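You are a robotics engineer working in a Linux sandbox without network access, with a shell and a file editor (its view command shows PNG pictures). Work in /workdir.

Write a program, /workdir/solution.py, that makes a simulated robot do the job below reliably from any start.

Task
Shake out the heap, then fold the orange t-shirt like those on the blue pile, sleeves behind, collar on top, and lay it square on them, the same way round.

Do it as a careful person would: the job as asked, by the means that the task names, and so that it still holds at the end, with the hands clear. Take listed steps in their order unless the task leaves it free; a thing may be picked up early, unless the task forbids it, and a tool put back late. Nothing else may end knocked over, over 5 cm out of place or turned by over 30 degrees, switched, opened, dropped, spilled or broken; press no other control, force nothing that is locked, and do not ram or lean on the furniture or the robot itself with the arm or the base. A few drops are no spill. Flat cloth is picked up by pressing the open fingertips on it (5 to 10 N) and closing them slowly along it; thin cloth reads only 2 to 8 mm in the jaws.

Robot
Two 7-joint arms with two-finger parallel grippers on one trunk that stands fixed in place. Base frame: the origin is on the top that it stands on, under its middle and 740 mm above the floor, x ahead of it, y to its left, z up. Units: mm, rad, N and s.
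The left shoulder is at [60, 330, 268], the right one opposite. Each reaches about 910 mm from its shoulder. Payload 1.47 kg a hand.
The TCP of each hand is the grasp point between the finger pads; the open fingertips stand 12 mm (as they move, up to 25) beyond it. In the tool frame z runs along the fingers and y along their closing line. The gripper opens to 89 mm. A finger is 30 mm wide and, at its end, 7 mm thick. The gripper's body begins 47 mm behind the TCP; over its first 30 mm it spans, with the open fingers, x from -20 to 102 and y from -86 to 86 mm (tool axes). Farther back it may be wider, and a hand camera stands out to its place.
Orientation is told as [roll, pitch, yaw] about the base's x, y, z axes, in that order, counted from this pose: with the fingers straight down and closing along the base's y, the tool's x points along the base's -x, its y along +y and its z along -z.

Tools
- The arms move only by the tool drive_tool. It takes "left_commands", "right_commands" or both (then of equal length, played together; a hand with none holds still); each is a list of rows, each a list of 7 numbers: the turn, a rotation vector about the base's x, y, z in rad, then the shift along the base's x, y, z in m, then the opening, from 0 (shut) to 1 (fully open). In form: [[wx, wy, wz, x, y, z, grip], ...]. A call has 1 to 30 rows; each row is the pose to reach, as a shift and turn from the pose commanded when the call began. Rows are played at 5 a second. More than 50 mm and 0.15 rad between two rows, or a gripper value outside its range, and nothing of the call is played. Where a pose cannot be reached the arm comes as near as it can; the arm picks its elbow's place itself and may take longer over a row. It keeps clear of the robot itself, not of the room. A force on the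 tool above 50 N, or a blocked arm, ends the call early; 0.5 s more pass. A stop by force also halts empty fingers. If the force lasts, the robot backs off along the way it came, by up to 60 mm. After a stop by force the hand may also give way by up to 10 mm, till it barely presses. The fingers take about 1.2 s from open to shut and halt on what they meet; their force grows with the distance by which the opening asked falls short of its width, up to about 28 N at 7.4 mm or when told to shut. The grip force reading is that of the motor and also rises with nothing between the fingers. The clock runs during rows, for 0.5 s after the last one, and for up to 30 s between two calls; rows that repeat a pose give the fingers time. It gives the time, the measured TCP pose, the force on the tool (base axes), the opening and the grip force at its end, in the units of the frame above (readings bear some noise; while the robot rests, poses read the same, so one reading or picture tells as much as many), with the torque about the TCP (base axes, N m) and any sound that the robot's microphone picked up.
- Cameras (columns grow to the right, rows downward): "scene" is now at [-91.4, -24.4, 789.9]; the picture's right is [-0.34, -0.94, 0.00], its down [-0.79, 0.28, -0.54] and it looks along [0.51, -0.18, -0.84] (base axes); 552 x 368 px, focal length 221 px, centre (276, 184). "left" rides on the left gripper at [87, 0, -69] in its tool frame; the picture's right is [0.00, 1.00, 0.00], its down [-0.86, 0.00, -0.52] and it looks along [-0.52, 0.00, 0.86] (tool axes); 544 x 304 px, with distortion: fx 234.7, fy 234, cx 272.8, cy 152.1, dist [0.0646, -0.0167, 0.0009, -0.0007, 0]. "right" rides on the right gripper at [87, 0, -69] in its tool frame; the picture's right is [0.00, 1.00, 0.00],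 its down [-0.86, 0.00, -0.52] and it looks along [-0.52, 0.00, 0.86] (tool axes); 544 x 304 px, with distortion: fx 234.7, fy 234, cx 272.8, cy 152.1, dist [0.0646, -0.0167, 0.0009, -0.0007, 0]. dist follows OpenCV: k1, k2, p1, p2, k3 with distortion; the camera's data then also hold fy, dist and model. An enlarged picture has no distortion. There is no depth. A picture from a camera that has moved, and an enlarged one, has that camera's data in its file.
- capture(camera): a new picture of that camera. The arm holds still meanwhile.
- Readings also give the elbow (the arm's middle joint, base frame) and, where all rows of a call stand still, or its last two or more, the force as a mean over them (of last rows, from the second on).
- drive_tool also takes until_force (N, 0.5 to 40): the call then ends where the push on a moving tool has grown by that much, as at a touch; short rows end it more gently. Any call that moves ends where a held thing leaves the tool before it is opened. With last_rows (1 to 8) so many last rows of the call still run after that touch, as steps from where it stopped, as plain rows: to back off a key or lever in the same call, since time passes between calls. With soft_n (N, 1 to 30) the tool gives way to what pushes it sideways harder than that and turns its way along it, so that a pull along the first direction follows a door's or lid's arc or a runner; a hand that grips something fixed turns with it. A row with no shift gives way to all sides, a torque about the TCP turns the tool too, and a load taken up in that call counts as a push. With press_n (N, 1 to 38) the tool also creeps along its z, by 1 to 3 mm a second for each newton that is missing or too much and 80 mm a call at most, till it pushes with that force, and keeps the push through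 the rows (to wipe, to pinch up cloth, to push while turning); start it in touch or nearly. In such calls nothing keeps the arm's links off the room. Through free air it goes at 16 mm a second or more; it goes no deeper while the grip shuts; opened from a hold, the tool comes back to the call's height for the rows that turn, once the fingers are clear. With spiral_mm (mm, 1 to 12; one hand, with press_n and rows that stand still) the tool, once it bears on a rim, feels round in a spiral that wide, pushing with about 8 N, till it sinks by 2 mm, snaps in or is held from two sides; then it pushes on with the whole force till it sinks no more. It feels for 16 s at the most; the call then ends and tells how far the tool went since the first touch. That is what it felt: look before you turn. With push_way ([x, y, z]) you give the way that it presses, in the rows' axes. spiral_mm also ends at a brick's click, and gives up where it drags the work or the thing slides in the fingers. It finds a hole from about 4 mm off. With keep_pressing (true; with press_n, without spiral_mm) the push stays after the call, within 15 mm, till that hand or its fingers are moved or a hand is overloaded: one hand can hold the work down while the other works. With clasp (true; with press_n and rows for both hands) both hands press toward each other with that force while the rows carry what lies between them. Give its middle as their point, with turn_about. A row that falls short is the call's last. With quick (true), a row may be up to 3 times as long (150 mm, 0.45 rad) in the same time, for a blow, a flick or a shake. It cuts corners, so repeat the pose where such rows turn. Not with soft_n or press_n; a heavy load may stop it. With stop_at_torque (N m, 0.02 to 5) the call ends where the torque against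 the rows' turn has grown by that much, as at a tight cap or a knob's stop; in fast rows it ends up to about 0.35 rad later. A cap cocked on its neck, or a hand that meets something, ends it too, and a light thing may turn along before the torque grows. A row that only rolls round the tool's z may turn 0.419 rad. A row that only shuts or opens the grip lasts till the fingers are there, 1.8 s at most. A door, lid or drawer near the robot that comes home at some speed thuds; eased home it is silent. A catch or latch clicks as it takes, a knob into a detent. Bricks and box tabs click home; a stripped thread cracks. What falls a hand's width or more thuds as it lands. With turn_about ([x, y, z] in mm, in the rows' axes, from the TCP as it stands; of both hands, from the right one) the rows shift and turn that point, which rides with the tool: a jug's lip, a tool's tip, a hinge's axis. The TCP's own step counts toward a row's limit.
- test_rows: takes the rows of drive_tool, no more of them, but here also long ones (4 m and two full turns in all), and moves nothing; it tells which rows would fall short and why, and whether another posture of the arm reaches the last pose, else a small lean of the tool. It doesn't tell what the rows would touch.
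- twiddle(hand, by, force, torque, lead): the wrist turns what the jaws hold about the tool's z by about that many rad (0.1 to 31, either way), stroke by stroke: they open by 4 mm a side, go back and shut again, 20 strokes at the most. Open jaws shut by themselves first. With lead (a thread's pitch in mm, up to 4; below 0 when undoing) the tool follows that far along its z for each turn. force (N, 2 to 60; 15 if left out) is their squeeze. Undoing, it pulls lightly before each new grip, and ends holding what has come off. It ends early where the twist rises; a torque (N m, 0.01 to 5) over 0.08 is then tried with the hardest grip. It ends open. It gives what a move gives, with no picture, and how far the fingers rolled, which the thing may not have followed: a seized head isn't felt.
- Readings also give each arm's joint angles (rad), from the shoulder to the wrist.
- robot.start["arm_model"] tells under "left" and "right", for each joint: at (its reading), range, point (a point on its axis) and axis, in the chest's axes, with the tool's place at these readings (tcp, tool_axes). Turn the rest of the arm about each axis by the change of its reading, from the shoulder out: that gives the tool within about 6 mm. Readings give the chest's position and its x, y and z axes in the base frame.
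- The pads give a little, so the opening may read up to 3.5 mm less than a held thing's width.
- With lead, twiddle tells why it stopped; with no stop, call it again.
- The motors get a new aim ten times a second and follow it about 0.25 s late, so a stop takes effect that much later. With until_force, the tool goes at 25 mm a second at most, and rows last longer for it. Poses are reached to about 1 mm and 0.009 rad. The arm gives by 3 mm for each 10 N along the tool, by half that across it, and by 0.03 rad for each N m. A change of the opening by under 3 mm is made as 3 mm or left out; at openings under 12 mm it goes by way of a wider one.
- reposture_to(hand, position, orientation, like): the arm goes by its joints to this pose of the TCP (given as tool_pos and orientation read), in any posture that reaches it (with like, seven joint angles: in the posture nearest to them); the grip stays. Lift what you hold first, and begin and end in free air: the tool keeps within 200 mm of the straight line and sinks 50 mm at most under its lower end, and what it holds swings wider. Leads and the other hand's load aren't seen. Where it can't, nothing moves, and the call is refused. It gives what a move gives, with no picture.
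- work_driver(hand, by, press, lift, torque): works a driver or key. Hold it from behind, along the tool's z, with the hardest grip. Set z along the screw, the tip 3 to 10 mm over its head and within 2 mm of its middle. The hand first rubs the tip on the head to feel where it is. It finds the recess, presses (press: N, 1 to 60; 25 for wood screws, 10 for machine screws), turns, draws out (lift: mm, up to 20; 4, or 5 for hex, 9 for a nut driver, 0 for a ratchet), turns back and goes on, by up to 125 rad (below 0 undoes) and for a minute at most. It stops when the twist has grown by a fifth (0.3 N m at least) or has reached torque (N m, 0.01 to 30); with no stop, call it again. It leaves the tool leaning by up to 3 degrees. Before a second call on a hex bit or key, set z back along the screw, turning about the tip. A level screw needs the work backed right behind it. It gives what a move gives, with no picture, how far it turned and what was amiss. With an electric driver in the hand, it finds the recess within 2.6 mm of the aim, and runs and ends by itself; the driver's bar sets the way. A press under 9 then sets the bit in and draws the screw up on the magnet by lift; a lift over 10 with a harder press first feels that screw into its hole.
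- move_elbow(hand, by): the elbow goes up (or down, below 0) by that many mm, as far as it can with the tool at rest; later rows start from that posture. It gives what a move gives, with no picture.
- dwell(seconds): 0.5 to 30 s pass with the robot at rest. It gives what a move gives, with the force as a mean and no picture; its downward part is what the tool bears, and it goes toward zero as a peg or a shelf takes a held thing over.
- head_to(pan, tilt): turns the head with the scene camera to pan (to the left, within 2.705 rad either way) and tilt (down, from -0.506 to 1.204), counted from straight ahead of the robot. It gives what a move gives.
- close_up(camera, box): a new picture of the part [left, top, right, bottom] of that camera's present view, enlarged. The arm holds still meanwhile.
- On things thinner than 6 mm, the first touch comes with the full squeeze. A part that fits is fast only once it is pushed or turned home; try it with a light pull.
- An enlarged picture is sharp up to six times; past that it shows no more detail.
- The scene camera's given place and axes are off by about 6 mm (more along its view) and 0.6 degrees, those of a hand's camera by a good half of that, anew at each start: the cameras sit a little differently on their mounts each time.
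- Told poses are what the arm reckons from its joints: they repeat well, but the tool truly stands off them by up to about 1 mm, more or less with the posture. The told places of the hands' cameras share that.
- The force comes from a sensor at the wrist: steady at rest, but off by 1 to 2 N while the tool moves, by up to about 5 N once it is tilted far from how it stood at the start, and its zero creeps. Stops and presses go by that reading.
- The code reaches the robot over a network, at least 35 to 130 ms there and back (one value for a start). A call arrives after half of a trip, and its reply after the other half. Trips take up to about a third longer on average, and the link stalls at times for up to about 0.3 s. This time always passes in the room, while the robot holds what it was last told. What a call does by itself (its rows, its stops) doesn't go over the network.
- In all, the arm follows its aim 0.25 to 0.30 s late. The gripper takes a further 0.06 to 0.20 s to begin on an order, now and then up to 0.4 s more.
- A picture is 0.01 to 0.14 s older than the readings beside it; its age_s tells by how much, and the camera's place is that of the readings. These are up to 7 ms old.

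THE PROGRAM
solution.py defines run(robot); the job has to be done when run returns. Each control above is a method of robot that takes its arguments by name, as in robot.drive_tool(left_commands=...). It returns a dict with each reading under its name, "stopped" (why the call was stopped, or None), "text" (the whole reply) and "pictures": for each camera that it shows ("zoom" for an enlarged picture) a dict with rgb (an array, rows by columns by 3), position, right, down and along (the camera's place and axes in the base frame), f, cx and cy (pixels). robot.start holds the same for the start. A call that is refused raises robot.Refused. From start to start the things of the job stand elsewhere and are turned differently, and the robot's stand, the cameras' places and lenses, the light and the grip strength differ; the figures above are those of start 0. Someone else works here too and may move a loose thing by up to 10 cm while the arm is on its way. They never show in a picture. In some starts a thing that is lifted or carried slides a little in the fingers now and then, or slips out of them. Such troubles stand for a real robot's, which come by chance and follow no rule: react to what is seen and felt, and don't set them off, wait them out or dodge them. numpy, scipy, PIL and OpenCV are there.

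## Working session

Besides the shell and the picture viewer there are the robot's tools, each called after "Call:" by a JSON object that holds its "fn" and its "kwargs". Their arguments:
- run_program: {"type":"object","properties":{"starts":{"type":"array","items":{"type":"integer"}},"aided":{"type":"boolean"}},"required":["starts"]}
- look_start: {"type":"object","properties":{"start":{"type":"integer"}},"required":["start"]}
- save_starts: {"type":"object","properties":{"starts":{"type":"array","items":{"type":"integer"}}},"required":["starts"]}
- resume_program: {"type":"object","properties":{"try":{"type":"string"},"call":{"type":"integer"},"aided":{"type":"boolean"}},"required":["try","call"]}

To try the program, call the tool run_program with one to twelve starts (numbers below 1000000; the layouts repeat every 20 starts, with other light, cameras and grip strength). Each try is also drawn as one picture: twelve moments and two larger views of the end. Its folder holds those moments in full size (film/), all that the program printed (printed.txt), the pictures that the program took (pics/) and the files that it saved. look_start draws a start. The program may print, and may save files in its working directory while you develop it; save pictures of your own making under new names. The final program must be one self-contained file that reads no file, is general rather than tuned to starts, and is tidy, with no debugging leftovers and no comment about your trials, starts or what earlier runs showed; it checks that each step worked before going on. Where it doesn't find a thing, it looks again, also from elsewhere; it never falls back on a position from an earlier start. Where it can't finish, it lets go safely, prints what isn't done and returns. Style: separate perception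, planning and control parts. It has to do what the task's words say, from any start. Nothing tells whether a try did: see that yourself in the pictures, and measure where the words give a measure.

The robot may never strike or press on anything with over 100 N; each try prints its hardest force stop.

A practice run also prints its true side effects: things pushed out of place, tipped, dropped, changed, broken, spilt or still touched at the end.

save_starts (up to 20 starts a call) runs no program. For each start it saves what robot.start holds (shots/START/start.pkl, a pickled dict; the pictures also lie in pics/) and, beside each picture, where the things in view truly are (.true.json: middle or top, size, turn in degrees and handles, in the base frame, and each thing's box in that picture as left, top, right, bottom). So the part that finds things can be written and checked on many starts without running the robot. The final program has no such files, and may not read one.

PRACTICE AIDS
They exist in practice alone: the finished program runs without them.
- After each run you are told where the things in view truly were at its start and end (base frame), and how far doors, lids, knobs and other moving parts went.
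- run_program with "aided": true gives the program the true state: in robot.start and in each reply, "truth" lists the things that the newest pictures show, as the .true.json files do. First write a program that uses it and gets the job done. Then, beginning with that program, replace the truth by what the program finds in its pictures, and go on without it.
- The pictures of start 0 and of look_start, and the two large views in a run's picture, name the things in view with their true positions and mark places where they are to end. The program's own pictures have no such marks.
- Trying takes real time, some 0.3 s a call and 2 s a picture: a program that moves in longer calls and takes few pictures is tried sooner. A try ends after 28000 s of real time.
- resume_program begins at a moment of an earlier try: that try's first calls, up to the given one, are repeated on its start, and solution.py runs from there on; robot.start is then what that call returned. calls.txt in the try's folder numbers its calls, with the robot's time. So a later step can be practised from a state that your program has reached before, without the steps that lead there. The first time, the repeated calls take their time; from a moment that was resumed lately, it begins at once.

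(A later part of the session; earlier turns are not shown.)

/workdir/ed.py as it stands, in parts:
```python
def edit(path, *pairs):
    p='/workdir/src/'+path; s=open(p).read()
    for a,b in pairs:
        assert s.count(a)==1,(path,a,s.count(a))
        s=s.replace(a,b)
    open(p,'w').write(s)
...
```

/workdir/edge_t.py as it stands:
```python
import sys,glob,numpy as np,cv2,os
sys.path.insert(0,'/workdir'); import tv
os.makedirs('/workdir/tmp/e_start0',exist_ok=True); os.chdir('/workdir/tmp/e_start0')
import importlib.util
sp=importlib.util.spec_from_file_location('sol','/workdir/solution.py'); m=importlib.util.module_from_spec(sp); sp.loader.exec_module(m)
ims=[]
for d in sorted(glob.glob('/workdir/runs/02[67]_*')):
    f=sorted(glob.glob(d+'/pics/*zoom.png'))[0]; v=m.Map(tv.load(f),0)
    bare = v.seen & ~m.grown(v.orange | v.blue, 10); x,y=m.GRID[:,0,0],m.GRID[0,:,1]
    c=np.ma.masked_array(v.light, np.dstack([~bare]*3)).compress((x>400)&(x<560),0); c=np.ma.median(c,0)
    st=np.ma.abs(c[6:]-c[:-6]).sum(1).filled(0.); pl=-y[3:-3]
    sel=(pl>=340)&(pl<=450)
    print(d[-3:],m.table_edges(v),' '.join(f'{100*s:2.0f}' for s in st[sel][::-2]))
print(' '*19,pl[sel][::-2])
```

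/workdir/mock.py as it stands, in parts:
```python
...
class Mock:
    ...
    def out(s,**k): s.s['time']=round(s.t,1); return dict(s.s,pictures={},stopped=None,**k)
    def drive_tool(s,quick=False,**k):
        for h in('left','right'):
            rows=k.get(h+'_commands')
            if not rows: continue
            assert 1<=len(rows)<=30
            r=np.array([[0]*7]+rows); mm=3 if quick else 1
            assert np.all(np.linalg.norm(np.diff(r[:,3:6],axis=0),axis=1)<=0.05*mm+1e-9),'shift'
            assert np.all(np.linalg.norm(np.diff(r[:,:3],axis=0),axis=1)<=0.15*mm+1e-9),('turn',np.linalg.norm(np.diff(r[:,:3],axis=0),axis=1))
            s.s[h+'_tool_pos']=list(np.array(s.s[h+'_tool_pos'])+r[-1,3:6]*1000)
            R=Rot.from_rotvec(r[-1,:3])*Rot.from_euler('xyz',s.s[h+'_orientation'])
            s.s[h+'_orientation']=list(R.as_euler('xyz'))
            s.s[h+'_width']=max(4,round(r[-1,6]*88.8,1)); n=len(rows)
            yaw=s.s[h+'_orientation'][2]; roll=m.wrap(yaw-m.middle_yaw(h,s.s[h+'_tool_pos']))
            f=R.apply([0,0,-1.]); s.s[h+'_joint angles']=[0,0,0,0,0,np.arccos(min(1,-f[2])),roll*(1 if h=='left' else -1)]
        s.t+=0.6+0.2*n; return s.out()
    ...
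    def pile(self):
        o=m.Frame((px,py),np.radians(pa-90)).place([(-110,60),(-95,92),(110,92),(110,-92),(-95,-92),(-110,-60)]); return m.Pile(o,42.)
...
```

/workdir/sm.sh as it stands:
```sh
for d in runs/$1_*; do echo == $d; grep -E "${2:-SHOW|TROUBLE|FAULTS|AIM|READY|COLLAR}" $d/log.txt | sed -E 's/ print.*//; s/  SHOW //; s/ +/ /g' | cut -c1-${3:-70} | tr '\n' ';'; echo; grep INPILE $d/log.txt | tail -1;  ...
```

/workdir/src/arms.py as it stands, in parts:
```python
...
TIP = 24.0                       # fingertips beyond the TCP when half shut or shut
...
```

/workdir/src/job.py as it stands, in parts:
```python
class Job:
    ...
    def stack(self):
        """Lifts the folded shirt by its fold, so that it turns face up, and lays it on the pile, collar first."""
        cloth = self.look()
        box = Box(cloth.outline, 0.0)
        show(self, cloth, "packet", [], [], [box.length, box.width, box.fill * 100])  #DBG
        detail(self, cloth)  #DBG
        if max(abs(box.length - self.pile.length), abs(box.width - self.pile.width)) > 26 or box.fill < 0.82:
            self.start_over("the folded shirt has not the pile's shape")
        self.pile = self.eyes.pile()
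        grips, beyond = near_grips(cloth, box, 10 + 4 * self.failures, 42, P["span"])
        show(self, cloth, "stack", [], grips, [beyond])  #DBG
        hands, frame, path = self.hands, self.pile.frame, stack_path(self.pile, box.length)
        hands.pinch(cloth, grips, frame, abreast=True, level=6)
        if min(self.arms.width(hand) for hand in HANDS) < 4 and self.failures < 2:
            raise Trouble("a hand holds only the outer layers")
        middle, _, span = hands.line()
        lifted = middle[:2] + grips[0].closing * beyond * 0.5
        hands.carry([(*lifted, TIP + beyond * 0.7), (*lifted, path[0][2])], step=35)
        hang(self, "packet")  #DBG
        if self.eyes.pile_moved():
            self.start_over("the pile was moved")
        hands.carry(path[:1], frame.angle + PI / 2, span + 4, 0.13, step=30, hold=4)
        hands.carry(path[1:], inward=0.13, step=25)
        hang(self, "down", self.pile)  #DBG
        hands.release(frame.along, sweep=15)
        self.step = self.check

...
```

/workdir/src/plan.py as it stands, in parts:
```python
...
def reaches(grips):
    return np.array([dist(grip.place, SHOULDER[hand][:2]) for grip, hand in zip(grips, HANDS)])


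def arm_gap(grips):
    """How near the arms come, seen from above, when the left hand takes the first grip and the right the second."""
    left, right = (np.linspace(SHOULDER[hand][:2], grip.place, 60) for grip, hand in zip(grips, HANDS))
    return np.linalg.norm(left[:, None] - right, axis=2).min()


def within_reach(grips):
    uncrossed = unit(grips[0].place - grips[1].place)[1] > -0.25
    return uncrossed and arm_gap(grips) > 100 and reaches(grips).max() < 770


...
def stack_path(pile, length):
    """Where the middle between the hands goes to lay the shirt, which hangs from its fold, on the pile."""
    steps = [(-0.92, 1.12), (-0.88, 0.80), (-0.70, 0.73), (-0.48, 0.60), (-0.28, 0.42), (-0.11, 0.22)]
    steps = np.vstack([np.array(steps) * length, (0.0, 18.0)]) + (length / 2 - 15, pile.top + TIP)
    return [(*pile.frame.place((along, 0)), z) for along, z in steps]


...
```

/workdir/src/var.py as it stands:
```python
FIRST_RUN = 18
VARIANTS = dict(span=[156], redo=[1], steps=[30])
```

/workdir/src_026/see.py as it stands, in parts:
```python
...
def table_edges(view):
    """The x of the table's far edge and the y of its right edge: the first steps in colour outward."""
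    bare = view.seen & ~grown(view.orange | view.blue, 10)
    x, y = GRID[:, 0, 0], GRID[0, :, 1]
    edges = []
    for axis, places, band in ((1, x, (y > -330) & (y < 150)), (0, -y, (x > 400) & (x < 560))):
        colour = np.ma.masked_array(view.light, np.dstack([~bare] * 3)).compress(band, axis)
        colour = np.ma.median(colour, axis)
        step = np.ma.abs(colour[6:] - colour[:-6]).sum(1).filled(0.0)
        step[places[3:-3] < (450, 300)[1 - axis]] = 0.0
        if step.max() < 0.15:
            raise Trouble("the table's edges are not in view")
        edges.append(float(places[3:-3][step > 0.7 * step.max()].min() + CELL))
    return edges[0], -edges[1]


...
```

```bash
cd /workdir; cp -r src src_027; cat > e9.py <<'EOF'
from ed import edit, between
edit('see.py', ('[step > 0.7 * step.max()]', '[step > min(0.7 * step.max(), 0.22)]'))
edit('plan.py',
 ('arm_gap(grips) > 100 and reaches(grips).max() < 770', 'arm_gap(grips) > 100 and all(140 < reach < 770 for reach in reaches(grips))'),
 ('(length / 2 - 15, pile.top + TIP)', '(length / 2 - 19, pile.top + TIP)'))
edit('job.py', ('P["span"]', '156'))
EOF
python3 e9.py; printf 'FIRST_RUN = 18\nVARIANTS = dict(redo=[2], steps=[26])\n' > src/var.py; sh b.sh; python3 edge_t.py | cut -c1-22; python3 mock.py 0 401 180 61 | tail -3
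```

```text
603 (590.0, -394.0)  1
636 (598.0, -406.0)  1
657 (584.0, -394.0)  1
678 (588.0, -396.0)  1
699 (574.0, -392.0)  2
711 (572.0, -390.0)  1
720 (564.0, -398.0)  1
721 (586.0, -398.0)  1
722 (584.0, -402.0)  1
724 (586.0, -412.0)  1
725 (576.0, -396.0)  1
727 (594.0, -396.0)  1
729 (588.0, -398.0)  1
732 (592.0, -396.0)  2
733 (576.0, -402.0)  1
736 (586.0, -398.0)  1
738 (574.0, -392.0)  1
739 (574.0, -398.0)  1
                    [3
 396. 400. 404. 408. 4
the shirt is on the pile, but test
CRASH StopIteration()
mock ok 246.20000000000033
```

Call:
{"fn": "run_program", "kwargs": {"starts": [740,743,746,752,755,757], "aided": true}}

```text
start 740: the program ran to its end; ended at 571 s after 328 calls; force stops 0; side effects: none; picture: runs/028_start740/film.png
truly, at the start (base frame, mm): orange t-shirt middle [392.0, -119.0, 32.0], its own corners (two of the hem, then the upper outer ends) [[471.0, -115.0, 1.0], [399.0, -124.0, 1.0], [343.0, -21.0, 1.0], [447.0, -196.0, 1.0]], the middle of its top edge [308.0, -97.0, 5.0], 20% lying open
truly, at the end (base frame, mm): orange t-shirt middle [445.0, -30.0, 3.0], its own corners (two of the hem, then the upper outer ends) [[201.0, -155.0, 12.0], [244.0, 151.0, 2.0], [565.0, 160.0, 5.0], [511.0, -196.0, 7.0]], the middle of its top edge [606.0, -58.0, -43.0], 90% lying open; folded blue t-shirt middle [376.0, 380.0, 31.0], turned 123.0 degrees; folded blue t-shirt middle [371.0, 375.0, 10.0], turned 121.0 degrees; yellow dish towel middle [180.0, 691.0, 29.0], its own corners [[67.0, 745.0, 6.0], [165.0, 699.0, 1.0], [259.0, 643.0, 1.0], [150.0, 630.0, 1.0]], 16% lying open
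the shirt is on the pile, but test

start 743: the program ran to its end; ended at 702 s after 403 calls; force stops 0; side effects: none; picture: runs/028_start743/film.png
truly, at the start (base frame, mm): orange t-shirt middle [392.0, -119.0, 32.0], its own corners (two of the hem, then the upper outer ends) [[471.0, -115.0, 1.0], [399.0, -124.0, 1.0], [343.0, -21.0, 1.0], [447.0, -196.0, 1.0]], the middle of its top edge [308.0, -97.0, 5.0], 20% lying open; folded blue t-shirt middle [419.0, 251.0, 31.0], turned 96.0 degrees; folded blue t-shirt middle [407.0, 242.0, 10.0], turned 93.0 degrees
truly, at the end (base frame, mm): orange t-shirt middle [476.0, -131.0, -3.0], its own corners (two of the hem, then the upper outer ends) [[270.0, -307.0, 15.0], [245.0, 7.0, 8.0], [522.0, 66.0, 1.0], [595.0, -317.0, -24.0]], the middle of its top edge [603.0, -106.0, -89.0], 79% lying open; folded blue t-shirt middle [419.0, 251.0, 31.0], turned 96.0 degrees; folded blue t-shirt middle [407.0, 242.0, 10.0], turned 93.0 degrees; yellow dish towel middle [181.0, 691.0, 29.0], its own corners [[67.0, 745.0, 6.0], [165.0, 699.0, 1.0], [259.0, 643.0, 1.0], [150.0, 630.0, 1.0]], 16% lying open
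the shirt is on the pile, but test
the shirt no longer lies where it was seen
the shirt no longer lies where it was seen
the shirt no longer lies where it was seen

start 746: the program ran to its end; ended at 860 s after 469 calls; force stops 3, the hardest at 76 N; side effects: none; picture: runs/028_start746/film.png
truly, at the start (base frame, mm): orange t-shirt middle [392.0, -119.0, 32.0], its own corners (two of the hem, then the upper outer ends) [[471.0, -115.0, 1.0], [399.0, -124.0, 1.0], [343.0, -21.0, 1.0], [447.0, -196.0, 1.0]], the middle of its top edge [308.0, -97.0, 5.0], 20% lying open
truly, at the end (base frame, mm): orange t-shirt middle [384.0, -38.0, 7.0], its own corners (two of the hem, then the upper outer ends) [[184.0, -204.0, 2.0], [173.0, 95.0, 2.0], [468.0, 125.0, 8.0], [485.0, -218.0, 12.0]], the middle of its top edge [577.0, -50.0, 2.0], 84% lying open; folded blue t-shirt middle [446.0, 333.0, 31.0], turned 90.0 degrees; folded blue t-shirt middle [436.0, 330.0, 10.0], turned 88.0 degrees
the shirt is on the pile, but test
the shirt no longer lies where it was seen
the shirt no longer lies where it was seen
the shirt no longer lies where it was seen
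stopped in row 2 (left hand): the force on the tool passed i
stopped in row 2 (left hand): the force on the tool passed i
stopped in row 2 (left hand): the force on the tool passed i
Not done: the shirt is not folded on the pile (stopped in row 2 (left hand): the force on the tool passed its limit at 76 N (the readings are from after the stop); the commanded pose is now the measured one).

start 752: the program ran to its end; ended at 955 s after 508 calls; force stops 0; side effects: none; picture: runs/028_start752/film.png
truly, at the start (base frame, mm): orange t-shirt middle [392.0, -119.0, 32.0], its own corners (two of the hem, then the upper outer ends) [[471.0, -115.0, 1.0], [399.0, -124.0, 1.0], [343.0, -21.0, 1.0], [447.0, -196.0, 1.0]], the middle of its top edge [308.0, -97.0, 5.0], 20% lying open; folded blue t-shirt middle [401.0, 180.0, 31.0], turned 61.0 degrees; folded blue t-shirt middle [392.0, 177.0, 10.0], turned 58.0 degrees
truly, at the end (base frame, mm): orange t-shirt middle [500.0, -232.0, 10.0], its own corners (two of the hem, then the upper outer ends) [[396.0, -60.0, 4.0], [557.0, 1.0, 2.0], [461.0, -248.0, 1.0], [397.0, -360.0, 16.0]], the middle of its top edge [572.0, -392.0, 2.0], 60% lying open; folded blue t-shirt middle [401.0, 180.0, 31.0], turned 60.0 degrees; folded blue t-shirt middle [392.0, 177.0, 10.0], turned 58.0 degrees
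the shirt is on the pile, but test
Not done: the shirt is not folded on the pile (the shirt is on the pile, but test).

start 755: the program ran to its end; ended at 551 s after 304 calls; force stops 0; side effects: none; picture: runs/028_start755/film.png
truly, at the start (base frame, mm): orange t-shirt middle [392.0, -119.0, 32.0], its own corners (two of the hem, then the upper outer ends) [[471.0, -115.0, 1.0], [399.0, -124.0, 1.0], [343.0, -21.0, 1.0], [447.0, -196.0, 1.0]], the middle of its top edge [308.0, -97.0, 5.0], 20% lying open; folded blue t-shirt middle [374.0, 304.0, 31.0], turned 72.0 degrees; folded blue t-shirt middle [364.0, 302.0, 10.0], turned 69.0 degrees
truly, at the end (base frame, mm): orange t-shirt middle [457.0, -132.0, 2.0], its own corners (two of the hem, then the upper outer ends) [[256.0, -294.0, 10.0], [237.0, -2.0, 2.0], [553.0, 107.0, 4.0], [527.0, -323.0, 9.0]], the middle of its top edge [604.0, -132.0, -51.0], 84% lying open; folded blue t-shirt middle [374.0, 304.0, 31.0], turned 72.0 degrees; folded blue t-shirt middle [364.0, 302.0, 10.0], turned 69.0 degrees; yellow dish towel middle [180.0, 691.0, 29.0], its own corners [[67.0, 745.0, 6.0], [165.0, 699.0, 1.0], [259.0, 643.0, 1.0], [150.0, 630.0, 1.0]], 16% lying open
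the shirt is on the pile, but test
a hand holds no cloth

start 757: the program ran to its end; ended at 696 s after 391 calls; force stops 0; side effects: none; picture: runs/028_start757/film.png
truly, at the start (base frame, mm): orange t-shirt middle [392.0, -119.0, 32.0], its own corners (two of the hem, then the upper outer ends) [[471.0, -115.0, 1.0], [399.0, -124.0, 1.0], [343.0, -21.0, 1.0], [447.0, -196.0, 1.0]], the middle of its top edge [308.0, -97.0, 5.0], 20% lying open
truly, at the end (base frame, mm): orange t-shirt middle [452.0, -21.0, 1.0], its own corners (two of the hem, then the upper outer ends) [[233.0, -184.0, 2.0], [225.0, 124.0, 10.0], [536.0, 208.0, 8.0], [575.0, -246.0, 8.0]], the middle of its top edge [598.0, -13.0, -57.0], 89% lying open; folded blue t-shirt middle [388.0, 360.0, 31.0], turned 117.0 degrees; folded blue t-shirt middle [381.0, 355.0, 10.0], turned 114.0 degrees; yellow dish towel middle [180.0, 691.0, 29.0], its own corners [[67.0, 745.0, 6.0], [165.0, 699.0, 1.0], [259.0, 643.0, 1.0], [150.0, 630.0, 1.0]], 16% lying open
the shirt is on the pile, but test
```

```bash
cd /workdir; sh sm.sh 028 'FAULTS|INPILE|TROUBLE' 220 | grep -v "^  INPILE"; cat > after.py <<'EOF'
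import sys,glob,re,cv2,numpy as np
out=sys.argv[1]; cols=int(sys.argv[2]); w=int(sys.argv[3]); rows=[]
for d in sys.argv[4:]:
    fs=sorted(glob.glob(d+'/d[0-9]*_*.png'),key=lambda f:int(re.search(r'/d(\d+)_',f)[1])); i=[k for k,f in enumerate(fs) if 'profile' in f][0]
    fs=[fs[i-1]]+[f for f in fs[i+1:] if 'spread' not in f or f==fs[-1]]
    t=[]
    for f in fs:
        im=cv2.imread(f); im=cv2.resize(im,(w,int(w*0.79))); cv2.putText(im,d[-3:]+' '+f.split('/')[-1][:-4],(2,14),0,0.45,(0,255,255),1); t.append(im)
    while len(t)%cols: t.append(t[0]*0)
    rows+= [np.hstack(t[k:k+cols]) for k in range(0,len(t),cols)]
cv2.imwrite(out,np.vstack(rows))
EOF
python3 after.py s.png 8 250 runs/028_start7*
```

```text
== runs/028_start740
 INPILE own [[-58, -30, 51], [-56, 35, 51], [-8, -53, 57], [-11, 43, 54]] box [[128, -79], [120, 83], [-89, 88], [-76, -89]] neck [-89, 8, 43] top 72.0 pile seen [2, -1, 0]; FAULTS beyond [[14.0, 0.0], [-12.0, -1.0]] size [ 1. -0.] fill 0.88 turn 0.05; TROUBLE the shirt is on the pile, but test;
== runs/028_start743
 INPILE own [[-63, -45, 50], [-49, 48, 52], [-25, -42, 59], [-30, 47, 57]] box [[120, -82], [112, 79], [-100, 93], [-95, -94]] neck [-106, 3, 43] top 76.0 pile seen [2, -2, 0]; FAULTS beyond [[10.0, 2.0], [3.0, -2.0]] size [13. -0.] fill 0.89 turn -0.0; TROUBLE the shirt is on the pile, but test; TROUBLE the shirt no longer lies where it was seen; TROUBLE the shirt no longer lies where it was seen; TROUBLE the shirt no longer lies where it was seen;
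== runs/028_start746
 INPILE own [[-62, -39, 50], [-60, 57, 50], [-33, -48, 62], [-23, 33, 55]] box [[115, 80], [-97, 104], [-110, -75], [111, -84]] neck [-109, 24, 43] top 76.0 pile seen [0, -1, 0]; FAULTS beyond [[5.0, 9.0], [3.0, -9.0]] size [8. 0.] fill 0.89 turn -0.03; TROUBLE the shirt is on the pile, but test; TROUBLE the shirt no longer lies where it was seen; TROUBLE the shirt no longer lies where it was seen; TROUBLE the shirt no longer lies where it was seen; TROUBLE stopped in row 2 (left hand): the force on the tool passed its limit at 72 N (the readings are from after the stop); the commanded pose is now the measured one; TROUBLE stopped in row 2 (left hand): the force on the tool passed its limit at 65 N (the readings are from after the stop); the commanded pose is now the measured one; TROUBLE stopped in row 2 (left hand): the force on the tool passed its limit at 76 N (the readings are from after the stop); the commanded pose is now the measured one;
== runs/028_start752
 INPILE own [[-70, -44, 46], [-60, 52, 47], [-30, -58, 67], [-25, 62, 62]] box [[112, 77], [-96, 89], [-104, -78], [105, -85]] neck [-105, 10, 43] top 78.0 pile seen [0, -2, -1]; FAULTS beyond [[2.0, -3.0], [-1.0, -7.0]] size [ 1. -10.] fill 0.9 turn -0.01; TROUBLE the shirt is on the pile, but test;
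== runs/028_start755
 INPILE own [[-66, -47, 45], [-63, 33, 47], [-26, -52, 61], [-13, 45, 54]] box [[112, 84], [-94, 97], [-93, -90], [115, -86]] neck [-103, 8, 43] top 73.0 pile seen [0, -1, 0]; FAULTS beyond [[8.0, -0.0], [-2.0, -1.0]] size [ 6. -1.] fill 0.89 turn -0.01; TROUBLE the shirt is on the pile, but test; TROUBLE a hand holds no cloth;
== runs/028_start757
 INPILE own [[-61, -43, 50], [-62, 26, 47], [-9, -53, 64], [-27, 44, 57]] box [[124, -80], [121, 82], [-93, 87], [-85, -99]] neck [-96, -1, 43] top 73.0 pile seen [1, -2, 0]; FAULTS beyond [[9.0, -5.0], [-3.0, 1.0]] size [ 7. -3.] fill 0.88 turn 0.06; TROUBLE the shirt is on the pile, but test;
```

View /workdir/s.png

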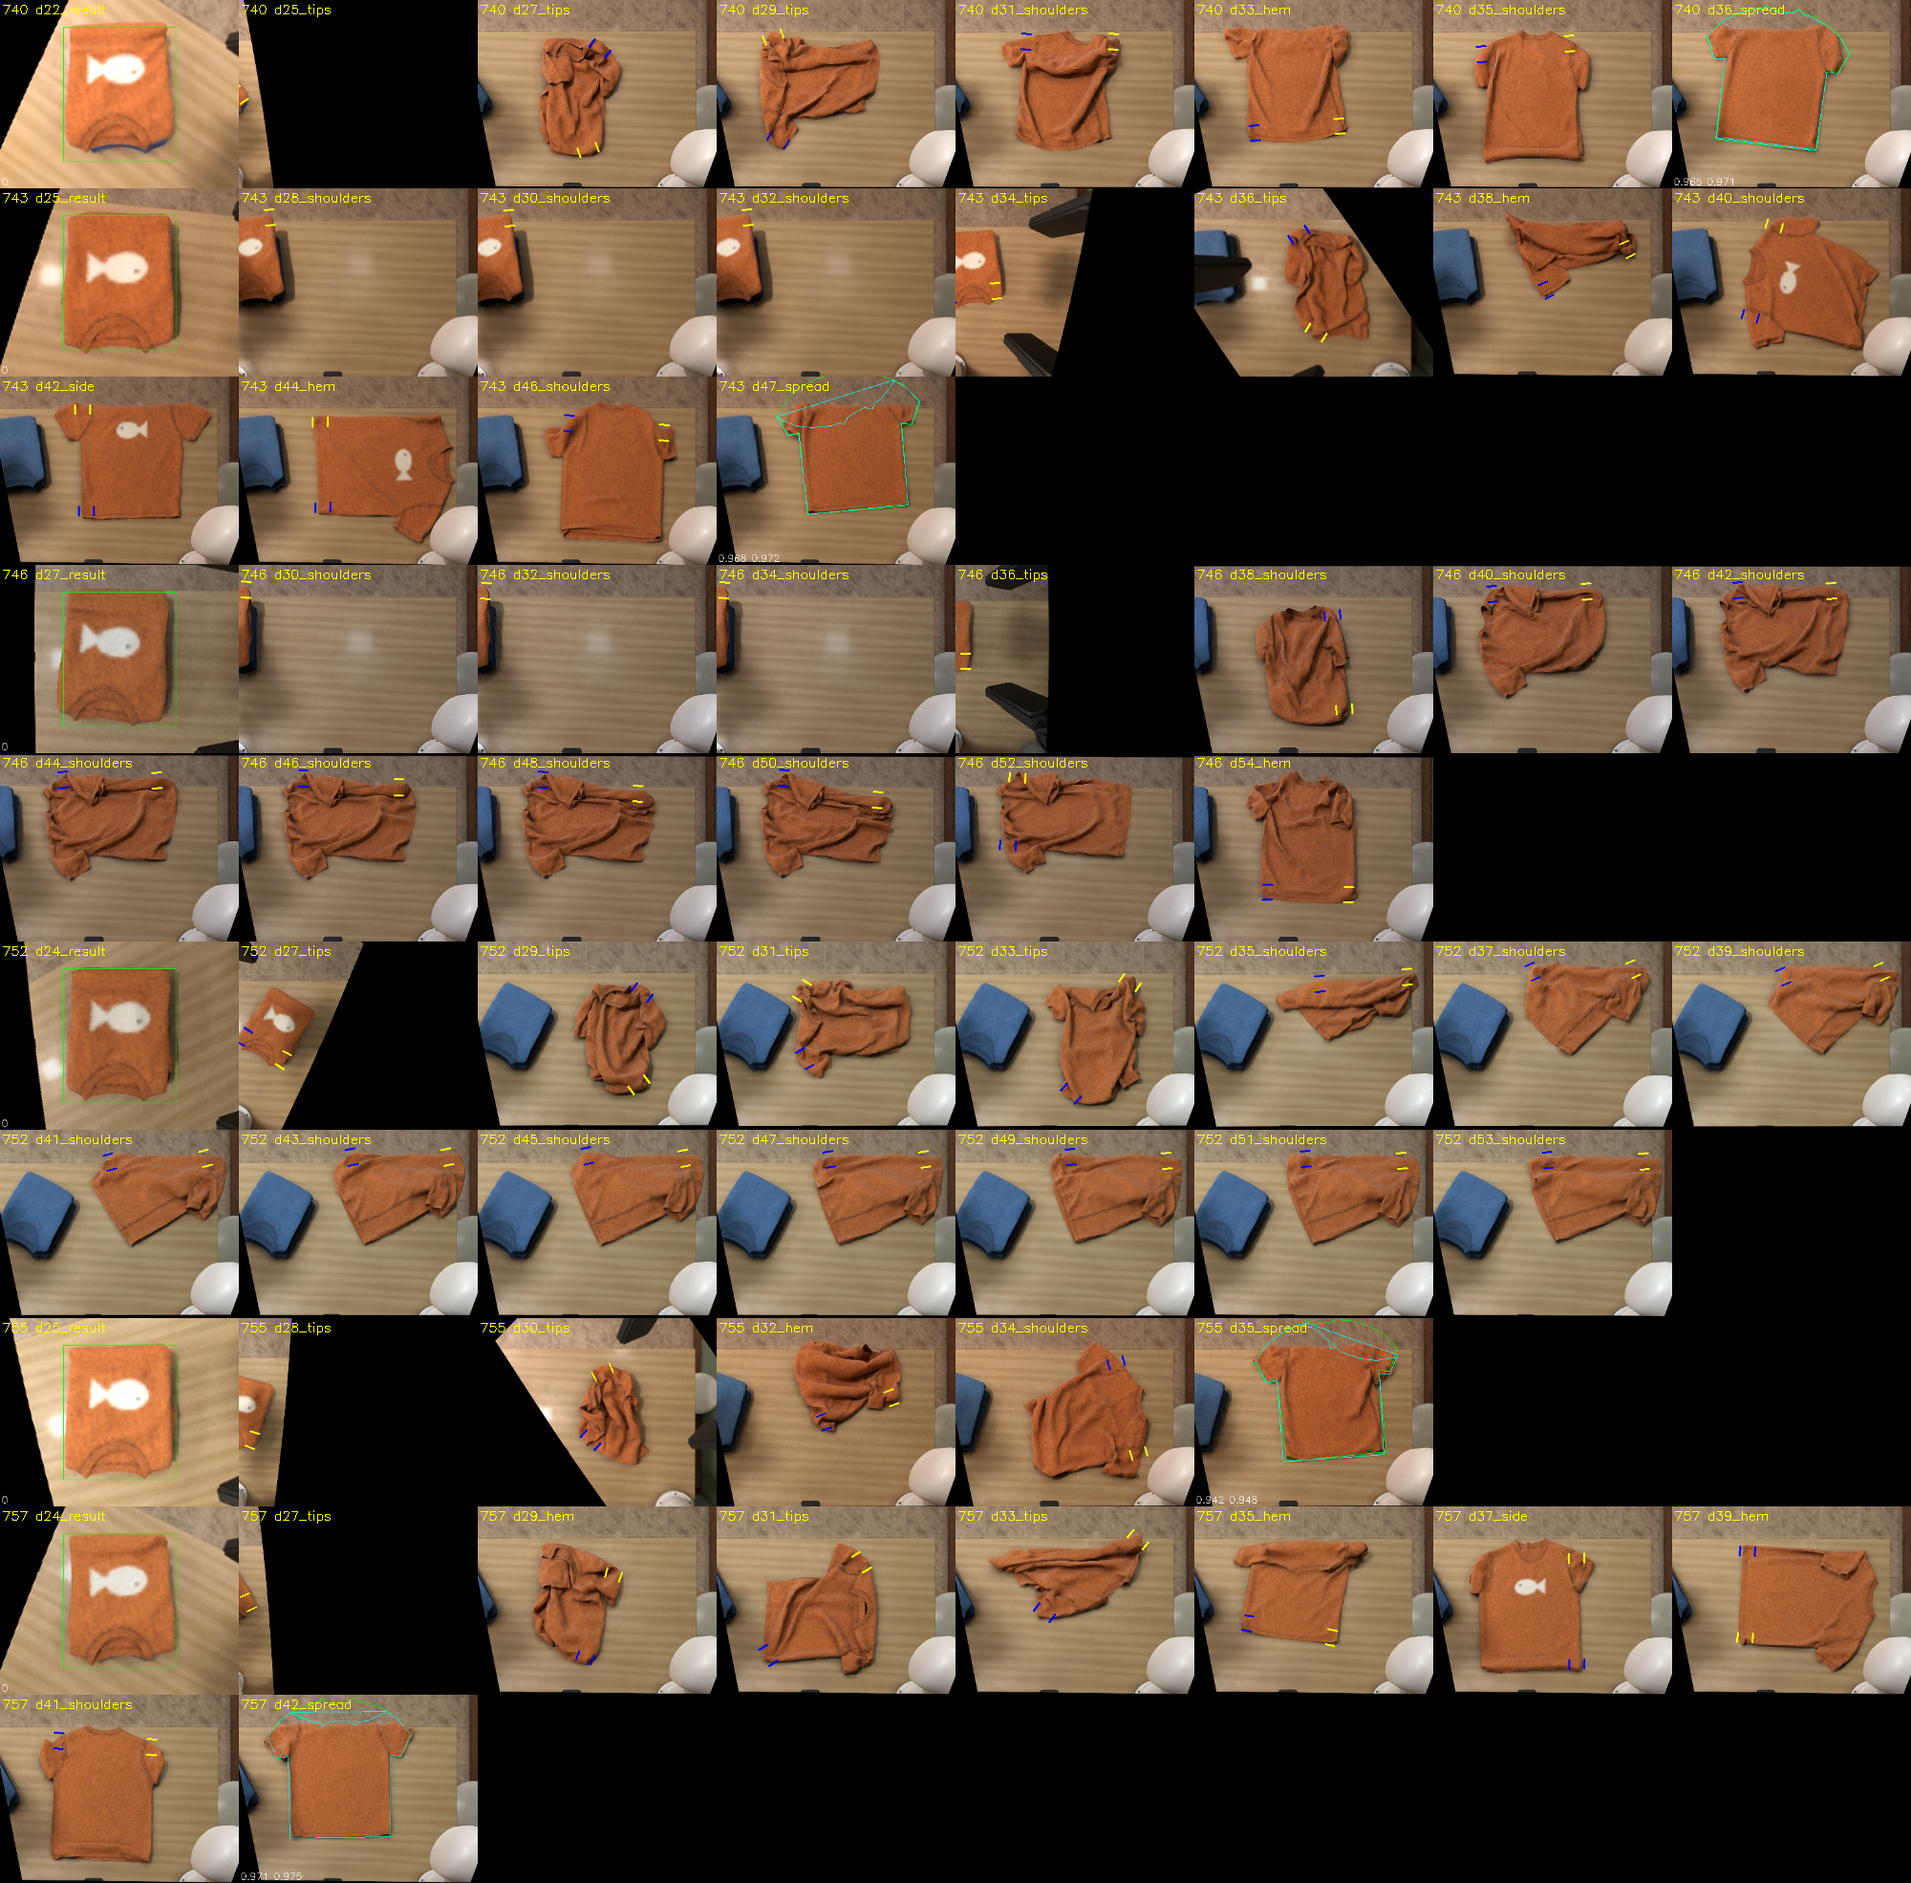

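```bash
cd /workdir; grep -v -e capture -e close_up runs/028_start746/log.txt | sed -E 's/drive_tool //' | cut -c1-330 | sed -n '/SHOW 41/,/SHOW 49/p' | grep -v "PILE\|beside" | head -70; sh sm.sh 028 'SHOW [0-9]+ spread' 60 | sed -E 's/\[[^;]*;/;/g'
```

```text
  SHOW 41 spread 0.892 0.880 [ 490. -268.   85.    0.  400.] [183. -64.   1. 189.  89.] print 0.0
  TRUTH spread [[591, -223, -9], [344, -226, 2], [291, 76, 7], [545, -9, 18]] neck [498.0, 122.0, 12.0] open 0.7 top 40.0 {}
  READY 0.892 490 -218 1.49
  SHOW 42 shoulders  print 0.0
[349] reposture_to t=611.2 real=3  |l 598 90 122 F 0.4 0.1 0.0 w43.6 q 0.4 0.5 0.0 1.7 -0.0 1.0 -1.1 |r 380 -481 300 F 0.4 0.1 0.6 w43.9 q -0.4 -0.4 -0.0 2.2 -0.0 1.3 -1.6
[350] reposture_to t=613.7 real=3  |l 598 90 122 F 0.2 -0.1 -0.2 w43.6 q 0.4 0.5 0.0 1.7 -0.0 1.0 -1.1 |r 596 -209 123 F 0.3 -0.2 0.4 w43.9 q 0.2 0.4 0.0 1.9 -0.0 0.9 -1.4
[351] t=616.1 real=2  |l 598 91 122 F 0.4 -0.1 -0.3 w43.6 q 0.4 0.5 0.0 1.7 -0.0 1.0 -1.1 |r 596 -207 121 F 0.4 0.3 0.4 w43.9 q 0.2 0.4 0.0 1.9 -0.0 0.9 -1.3
  shift left [-4. -0.] 0.052
  shift right [-14.  -6.] 0.013
  edges (576.0, -394.0) [ 2.804e+00 -9.370e-01 -6.782e+00  2.000e-03  2.000e-02 -0.000e+00]
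[354] t=617.8 real=4  |l 594 90 30 F 0.1 -0.1 0.0 w43.6 q 0.4 0.6 0.0 1.7 -0.0 0.8 -1.1 |r 582 -213 29 F 0.4 0.1 0.6 w43.9 q 0.2 0.5 0.0 2.0 -0.0 0.7 -1.3
[355] t=627.6 real=69  |l 551 89 27 F 0.4 -0.4 5.8 w4.3 q 0.4 0.5 0.0 1.9 -0.0 0.7 -1.1 |r 539 -213 27 F -0.5 0.0 7.2 w5.2 q 0.2 0.4 0.0 2.2 -0.0 0.6 -1.3
[356] t=630.6 real=27  |l 378 95 477 F 0.2 0.0 -0.4 w4.3 q 0.5 -0.2 0.2 1.5 0.0 1.8 -0.9 |r 378 -194 478 F 0.4 0.1 0.3 w4.8 q 0.2 -0.3 0.1 1.6 0.0 1.8 -1.3
[357] t=632.0 real=8  |l 378 112 477 F 0.2 -0.8 -0.3 w4.3 q 0.4 -0.2 0.1 1.5 0.0 1.8 -0.9 |r 378 -211 478 F 0.4 1.3 0.0 w4.8 q 0.2 -0.3 0.1 1.6 0.0 1.8 -1.3
[358] t=632.8 real=5  |l 378 109 477 F 0.0 -0.3 -0.3 w4.3 q 0.4 -0.2 0.1 1.5 0.0 1.8 -0.9 |r 378 -208 478 F 0.4 0.4 0.2 w4.8 q 0.2 -0.3 0.1 1.6 0.0 1.8 -1.3
[359] t=634.2 real=10  |l 379 109 477 F 0.5 -0.1 -0.8 w4.3 q 0.4 -0.2 0.1 1.5 0.0 1.8 -0.9 |r 378 -208 478 F 0.6 0.5 0.1 w4.8 q 0.2 -0.3 0.1 1.6 0.0 1.8 -1.3
[360] t=636.5 real=14  |l 191 106 432 F 0.3 -0.1 -0.4 w4.3 q 0.6 -0.6 0.3 1.9 0.1 1.9 -0.7 |r 197 -201 431 F 0.0 0.4 0.1 w4.8 q 0.3 -0.5 0.3 1.9 0.1 2.2 -1.1
[361] t=640.2 real=29  |l 574 109 30 F 0.2 -0.6 0.6 w4.3 q 0.4 0.6 0.1 1.9 -0.0 0.7 -1.1 |r 575 -208 30 F 0.5 0.5 0.8 w4.8 q 0.2 0.5 0.0 2.0 -0.0 0.7 -1.4
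[362] t=643.3 real=15  |l 574 109 129 F 0.2 0.0 -0.5 w44.4 q 0.3 0.4 0.1 1.8 -0.0 0.9 -1.1 |r 574 -208 130 F 0.2 0.3 0.2 w43.9 q 0.2 0.3 0.1 1.9 -0.0 0.9 -1.4
[363] reposture_to t=644.9 real=4  |l 574 108 129 F 0.3 0.2 0.0 w44.4 q 0.3 0.4 0.1 1.8 -0.0 0.9 -1.1 |r 380 -480 300 F 0.6 0.0 0.5 w43.9 q -0.4 -0.4 -0.0 2.2 -0.0 1.3 -1.6
[364] reposture_to t=646.8 real=2  |l 380 480 300 F 0.0 0.1 0.2 w44.4 q -0.4 -0.4 -0.0 2.2 -0.0 1.3 -1.6 |r 380 -480 300 F 0.4 0.3 0.4 w43.9 q -0.4 -0.4 -0.0 2.2 -0.0 1.3 -1.6
[365] t=647.6 real=1  |l 381 480 300 F 0.1 0.0 -0.1 w44.4 q -0.4 -0.4 -0.0 2.2 -0.0 1.3 -1.6 |r 380 -480 300 F 0.4 0.2 0.5 w43.9 q -0.4 -0.4 -0.0 2.2 -0.0 1.3 -1.6
  SHOW 43 spread 0.924 0.888 [ 492. -261.   85.    0.  400.] [180. -58.   1. 191.  77.] print 0.0
  TRUTH spread [[593, -218, -2], [366, -226, 2], [295, 84, 8], [540, 7, 17]] neck [488.0, 135.0, 10.0] open 0.7 top 44.0 {}
  READY 0.924 492 -211 1.49
  SHOW 44 shoulders  print 0.0
[369] reposture_to t=650.9 real=3  |l 594 98 123 F 0.3 0.0 0.1 w44.4 q 0.4 0.5 0.0 1.7 -0.0 1.0 -1.1 |r 380 -480 300 F 0.3 0.2 0.4 w43.9 q -0.4 -0.4 -0.0 2.2 -0.0 1.3 -1.6
[370] reposture_to t=653.4 real=3  |l 594 98 122 F 0.1 0.1 0.0 w44.4 q 0.4 0.5 0.0 1.7 -0.0 1.0 -1.1 |r 592 -201 122 F 0.3 0.1 0.5 w43.9 q 0.2 0.4 0.0 1.9 -0.0 0.9 -1.3
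[371] t=655.6 real=3  |l 594 98 121 F 0.3 0.1 -0.3 w44.4 q 0.4 0.5 0.0 1.7 -0.0 1.0 -1.1 |r 592 -199 123 F 0.2 0.0 0.4 w43.9 q 0.2 0.4 0.0 1.9 -0.0 0.9 -1.3
  shift left [-6.  2.] 0.049
  shift right [-12.  -0.] 0.025
  edges (576.0, -394.0) [ 4.174e+00 -1.184e+00 -6.614e+00  2.000e-03  2.200e-02 -0.000e+00]
[374] t=657.3 real=4  |l 588 99 29 F 0.6 0.2 0.0 w44.4 q 0.4 0.6 0.0 1.8 -0.0 0.7 -1.1 |r 580 -199 31 F 0.3 0.1 0.7 w43.9 q 0.2 0.5 0.0 2.0 -0.0 0.7 -1.3
[375] t=668.0 real=66  |l 575 100 24 F 34.4 -1.4 7.2 w19.6 q 0.4 0.6 0.0 1.9 -0.0 0.6 -1.1 |r 543 -199 27 F 0.0 1.0 6.2 w4.8 q 0.2 0.4 0.0 2.1 -0.0 0.6 -1.3
  TWISTED [0.07, 0.01]
[376] t=668.9 real=8 stopped in row 2 (left hand): the force on the tool passed its limit at 72 N (the readings are from after the  |l 576 99 27 F 0.4 -0.8 3.4 w12.0 q 0.4 0.6 0.0 1.9 -0.0 0.6 -1.1 |r 540 -200 30 F -0.3 0.1 -0.7 w4.8 q 0.2 0.4 0.0 2.1 -0.0 0.6 -1.3
  TROUBLE stopped in row 2 (left hand): the force on the tool passed its limit at 72 N (the readings are from after the stop); the commanded pose is now the measured one
[377] t=670.5 real=10  |l 575 100 168 F 0.1 0.4 0.0 w45.1 q 0.4 0.4 0.1 1.7 -0.0 1.1 -1.1 |r 541 -200 171 F 0.1 0.0 0.3 w44.9 q 0.2 0.2 0.1 2.0 -0.0 1.0 -1.3
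[378] reposture_to t=672.9 real=2  |l 576 100 168 F 0.4 0.1 -0.2 w45.1 q 0.4 0.4 0.1 1.7 -0.0 1.1 -1.1 |r 381 -479 300 F 0.3 0.1 0.6 w44.9 q -0.4 -0.4 -0.0 2.2 -0.0 1.3 -1.6
[379] reposture_to t=674.6 real=2  |l 380 480 300 F 0.2 0.3 -0.3 w45.1 q -0.4 -0.4 -0.0 2.3 -0.0 1.3 -1.6 |r 381 -479 300 F 0.2 0.3 0.6 w44.9 q -0.4 -0.4 -0.0 2.2 -0.0 1.3 -1.6
[380] t=676.2 real=1  |l 380 480 300 F 0.3 0.2 -0.1 w45.1 q -0.4 -0.4 -0.0 2.2 -0.0 1.3 -1.6 |r 379 -480 300 F 0.3 0.2 0.6 w44.9 q -0.4 -0.4 -0.0 2.2 -0.0 1.3 -1.6
  SHOW 45 spread 0.919 0.890 [ 496. -258.   87.    0.  400.] [171. -54.   0. 190.  68.] print 0.0
  TRUTH spread [[561, -228, 2], [365, -226, 2], [297, 90, 8], [535, 7, 15]] neck [494.0, 136.0, 9.0] open 0.67 top 44.0 {}
  READY 0.919 496 -208 1.51
  SHOW 46 shoulders  print 0.0
[384] reposture_to t=679.0 real=3  |l 598 93 122 F 0.6 -0.1 0.0 w45.1 q 0.4 0.5 0.0 1.7 -0.0 1.0 -1.1 |r 379 -482 300 F 0.2 0.0 0.5 w44.9 q -0.4 -0.4 -0.0 2.2 -0.0 1.3 -1.6
[385] reposture_to t=681.4 real=3  |l 598 94 122 F 0.4 0.3 -0.1 w45.1 q 0.4 0.5 0.0 1.7 -0.0 1.0 -1.1 |r 570 -211 122 F 0.2 0.0 0.5 w44.9 q -0.1 0.3 0.3 2.0 -0.1 0.9 -1.3
[386] t=683.6 real=3  |l 598 95 122 F 0.4 0.2 -0.1 w45.1 q 0.4 0.5 0.0 1.7 -0.0 1.0 -1.2 |r 570 -210 123 F 0.4 0.0 0.4 w44.9 q -0.1 0.3 0.3 2.0 -0.1 0.9 -1.2
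  shift left [-8. -0.] 0.064
  shift right [-14.  -6.] 0.044
  edges (574.0, -394.0) [ 5.517e+00 -1.105e+00 -6.126e+00  2.000e-03  2.400e-02 -1.000e-03]
[389] t=685.4 real=4  |l 589 95 30 F 0.3 0.2 0.2 w45.1 q 0.4 0.6 0.0 1.8 -0.0 0.7 -1.1 |r 556 -215 30 F 0.5 -0.1 0.0 w44.9 q -0.0 0.5 0.3 2.1 -0.2 0.6 -1.2
[390] t=695.9 real=67  |l 573 95 24 F 36.7 -3.3 5.6 w21.1 q 0.4 0.6 0.0 1.9 -0.1 0.6 -1.1 |r 516 -215 27 F -1.4 -0.3 8.0 w4.3 q -0.0 0.4 0.3 2.2 -0.2 0.6 -1.2
  TWISTED [0.07, 0.01]
[391] t=696.8 real=7 stopped in row 2 (left hand): the force on the tool passed its limit at 65 N (the readings are from after the  |l 574 94 27 F 1.7 -0.2 4.5 w10.8 q 0.4 0.6 0.0 1.9 -0.0 0.6 -1.1 |r 517 -216 38 F 1.9 0.8 2.8 w4.3 q -0.1 0.3 0.3 2.2 -0.2 0.6 -1.2
  TROUBLE stopped in row 2 (left hand): the force on the tool passed its limit at 65 N (the readings are from after the stop); the commanded pose is now the measured one
[392] t=699.2 real=11  |l 574 94 168 F 0.6 0.0 0.0 w45.1 q 0.4 0.4 0.1 1.7 -0.0 1.1 -1.1 |r 513 -216 163 F 0.3 0.3 0.6 w44.4 q -0.1 0.1 0.4 2.1 -0.0 0.9 -1.3
[393] reposture_to t=700.8 real=2  |l 574 94 168 F 0.3 0.0 0.1 w45.1 q 0.4 0.4 0.1 1.7 -0.0 1.1 -1.1 |r 379 -480 300 F 0.1 0.1 0.4 w44.4 q -0.4 -0.4 -0.0 2.3 -0.0 1.3 -1.6
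[394] reposture_to t=702.6 real=2  |l 380 480 300 F 0.2 -0.3 -0.1 w45.1 q -0.4 -0.4 -0.0 2.3 -0.0 1.3 -1.6 |r 380 -480 300 F 0.2 0.2 0.6 w44.4 q -0.4 -0.4 -0.0 2.3 -0.0 1.3 -1.6
[395] t=704.2 real=1  |l 380 480 300 F 0.5 0.0 0.0 w45.1 q -0.4 -0.4 -0.0 2.2 -0.0 1.3 -1.6 |r 380 -480 300 F 0.2 0.4 0.5 w44.4 q -0.4 -0.4 -0.0 2.2 -0.0 1.3 -1.6
  SHOW 47 spread 0.905 0.888 [ 488. -261.   84.    0.  400.] [172. -40.  -2. 191.  69.] print 0.0
  TRUTH spread [[529, -238, 2], [363, -223, 2], [301, 95, 8], [532, 6, 15]] neck [498.0, 136.0, 9.0] open 0.65 top 44.0 {}
  SHOW 48 shoulders  print 0.0
[399] reposture_to t=707.0 real=2  |l 594 92 121 F 0.3 0.0 0.0 w45.1 q 0.4 0.5 0.0 1.7 -0.0 1.0 -1.2 |r 380 -480 300 F -0.1 0.2 0.5 w44.4 q -0.4 -0.4 -0.0 2.2 -0.0 1.3 -1.6
[400] reposture_to t=708.6 real=2  |l 594 93 122 F 0.3 0.1 -0.2 w45.1 q 0.4 0.5 0.0 1.7 -0.0 1.0 -1.2 |r 550 -209 121 F 0.3 0.3 0.2 w44.4 q -0.1 0.3 0.3 2.1 -0.1 0.9 -1.2
[401] t=710.0 real=1  |l 594 92 122 F 0.4 0.0 -0.3 w45.1 q 0.4 0.5 0.0 1.7 -0.0 1.0 -1.2 |r 551 -210 123 F 0.0 0.1 0.5 w44.4 q -0.1 0.3 0.3 2.1 -0.1 0.8 -1.2
  shift left [-6. -0.] 0.061
  shift right [-10.   4.] 0.076
  edges (574.0, -392.0) [ 6.586e+00 -1.530e+00 -6.597e+00  3.000e-03  2.500e-02 -1.000e-03]
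[404] t=711.8 real=4  |l 588 92 30 F 0.1 0.3 0.2 w45.1 q 0.4 0.6 0.0 1.8 -0.0 0.7 -1.2 |r 541 -206 31 F 0.1 -0.1 1.6 w44.4 q -0.0 0.4 0.3 2.1 -0.2 0.6 -1.2
== runs/028_start740
1 spread 0.341 0.525 ;3 spread 0.857 0.907 ;5 spread 0.949 0.966 ;7 spread 0.977 0.978 ;8 spread 0.974 0.975 ;24 spread 0.500 0.757 ;26 spread 0.566 0.834 ;28 spread 0.714 0.792 ;30 spread 0.796 0.886 ;32 spread 0.896 0.917 ;34 spread 0.842 0.887 ;36 spread 0.965 0.971 ;
  INPILE own [[-58, -30, 51], [-56, 35, 51], [-8, -53, 57], [-11, 43, 54]] box [[128, -79], [120, 83], [-89, 88], [-76, -89]] neck [-89, 8, 43] top 72.0 pile seen [2, -1, 0]
== runs/028_start743
1 spread 0.341 0.527 ;3 spread 0.834 0.869 ;5 spread 0.930 0.953 ;7 spread 0.981 0.985 ;8 spread 0.977 0.980 ;10 spread 0.969 0.972 ;27 spread 0.606 0.951 ;29 spread 0.606 0.949 ;31 spread 0.606 0.951 ;33 spread 0.606 0.949 ;35 spread 0.589 0.831 ;37 spread 0.821 0.854 ;39 spread 0.873 0.934 ;41 spread 0.955 0.958 ;43 spread 0.931 0.960 ;45 spread 0.940 0.959 ;47 spread 0.968 0.972 ;
  INPILE own [[-63, -45, 50], [-49, 48, 52], [-25, -42, 59], [-30, 47, 57]] box [[120, -82], [112, 79], [-100, 93], [-95, -94]] neck [-106, 3, 43] top 76.0 pile seen [2, -2, 0]
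== runs/028_start746
1 spread 0.341 0.531 ;3 spread 0.894 0.925 ;5 spread 0.944 0.980 ;6 spread 0.657 0.958 ;8 spread 0.910 0.944 ;10 spread 0.967 0.969 ;11 spread 0.965 0.969 ;13 spread 0.954 0.968 ;29 spread 0.634 0.952 ;31 spread 0.634 0.956 ;33 spread 0.631 0.957 ;35 spread 0.634 0.956 ;37 spread 0.639 0.882 ;39 spread 0.881 0.899 ;41 spread 0.892 0.880 ;43 spread 0.924 0.888 ;45 spread 0.919 0.890 ;47 spread 0.905 0.888 ;49 spread 0.876 0.877 ;51 spread 0.945 0.945 ;53 spread 0.858 0.968 ;
  INPILE own [[-62, -39, 50], [-60, 57, 50], [-33, -48, 62], [-23, 33, 55]] box [[115, 80], [-97, 104], [-110, -75], [111, -84]] neck [-109, 24, 43] top 76.0 pile seen [0, -1, 0]
== runs/028_start752
1 spread 0.334 0.525 ;3 spread 0.881 0.933 ;5 spread 0.974 0.983 ;7 spread 0.981 0.981 ;8 spread 0.978 0.981 ;9 spread 0.978 0.983 ;26 spread 0.532 0.756 ;28 spread 0.574 0.774 ;30 spread 0.747 0.809 ;32 spread 0.649 0.828 ;34 spread 0.795 0.843 ;36 spread 0.903 0.923 ;38 spread 0.935 0.936 ;40 spread 0.938 0.954 ;42 spread 0.940 0.954 ;44 spread 0.953 0.947 ;46 spread 0.952 0.950 ;48 spread 0.950 0.951 ;50 spread 0.959 0.943 ;52 spread 0.968 0.944 ;
  INPILE own [[-70, -44, 46], [-60, 52, 47], [-30, -58, 67], [-25, 62, 62]] box [[112, 77], [-96, 89], [-104, -78], [105, -85]] neck [-105, 10, 43] top 78.0 pile seen [0, -2, -1]
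== runs/028_start755
1 spread 0.337 0.528 ;3 spread 0.822 0.882 ;5 spread 0.891 0.922 ;7 spread 0.963 0.971 ;8 spread 0.971 0.973 ;10 spread 0.960 0.965 ;27 spread 0.519 0.707 ;29 spread 0.414 0.738 ;31 spread 0.896 0.911 ;33 spread 0.769 0.888 ;35 spread 0.942 0.948 ;
  INPILE own [[-66, -47, 45], [-63, 33, 47], [-26, -52, 61], [-13, 45, 54]] box [[112, 84], [-94, 97], [-93, -90], [115, -86]] neck [-103, 8, 43] top 73.0 pile seen [0, -1, 0]
== runs/028_start757
1 spread 0.337 0.557 ;3 spread 0.843 0.889 ;5 spread 0.940 0.953 ;7 spread 0.973 0.976 ;8 spread 0.977 0.978 ;10 spread 0.971 0.972 ;26 spread 0.532 0.766 ;28 spread 0.591 0.880 ;30 spread 0.710 0.810 ;32 spread 0.762 0.838 ;34 spread 0.902 0.934 ;36 spread 0.903 0.935 ;38 spread 0.920 0.965 ;40 spread 0.920 0.939 ;42 spread 0.971 0.975 ;
  INPILE own [[-61, -43, 50], [-62, 26, 47], [-9, -53, 64], [-27, 44, 57]] box [[124, -80], [121, 82], [-93, 87], [-85, -99]] neck [-96, -1, 43] top 73.0 pile seen [1, -2, 0]
```

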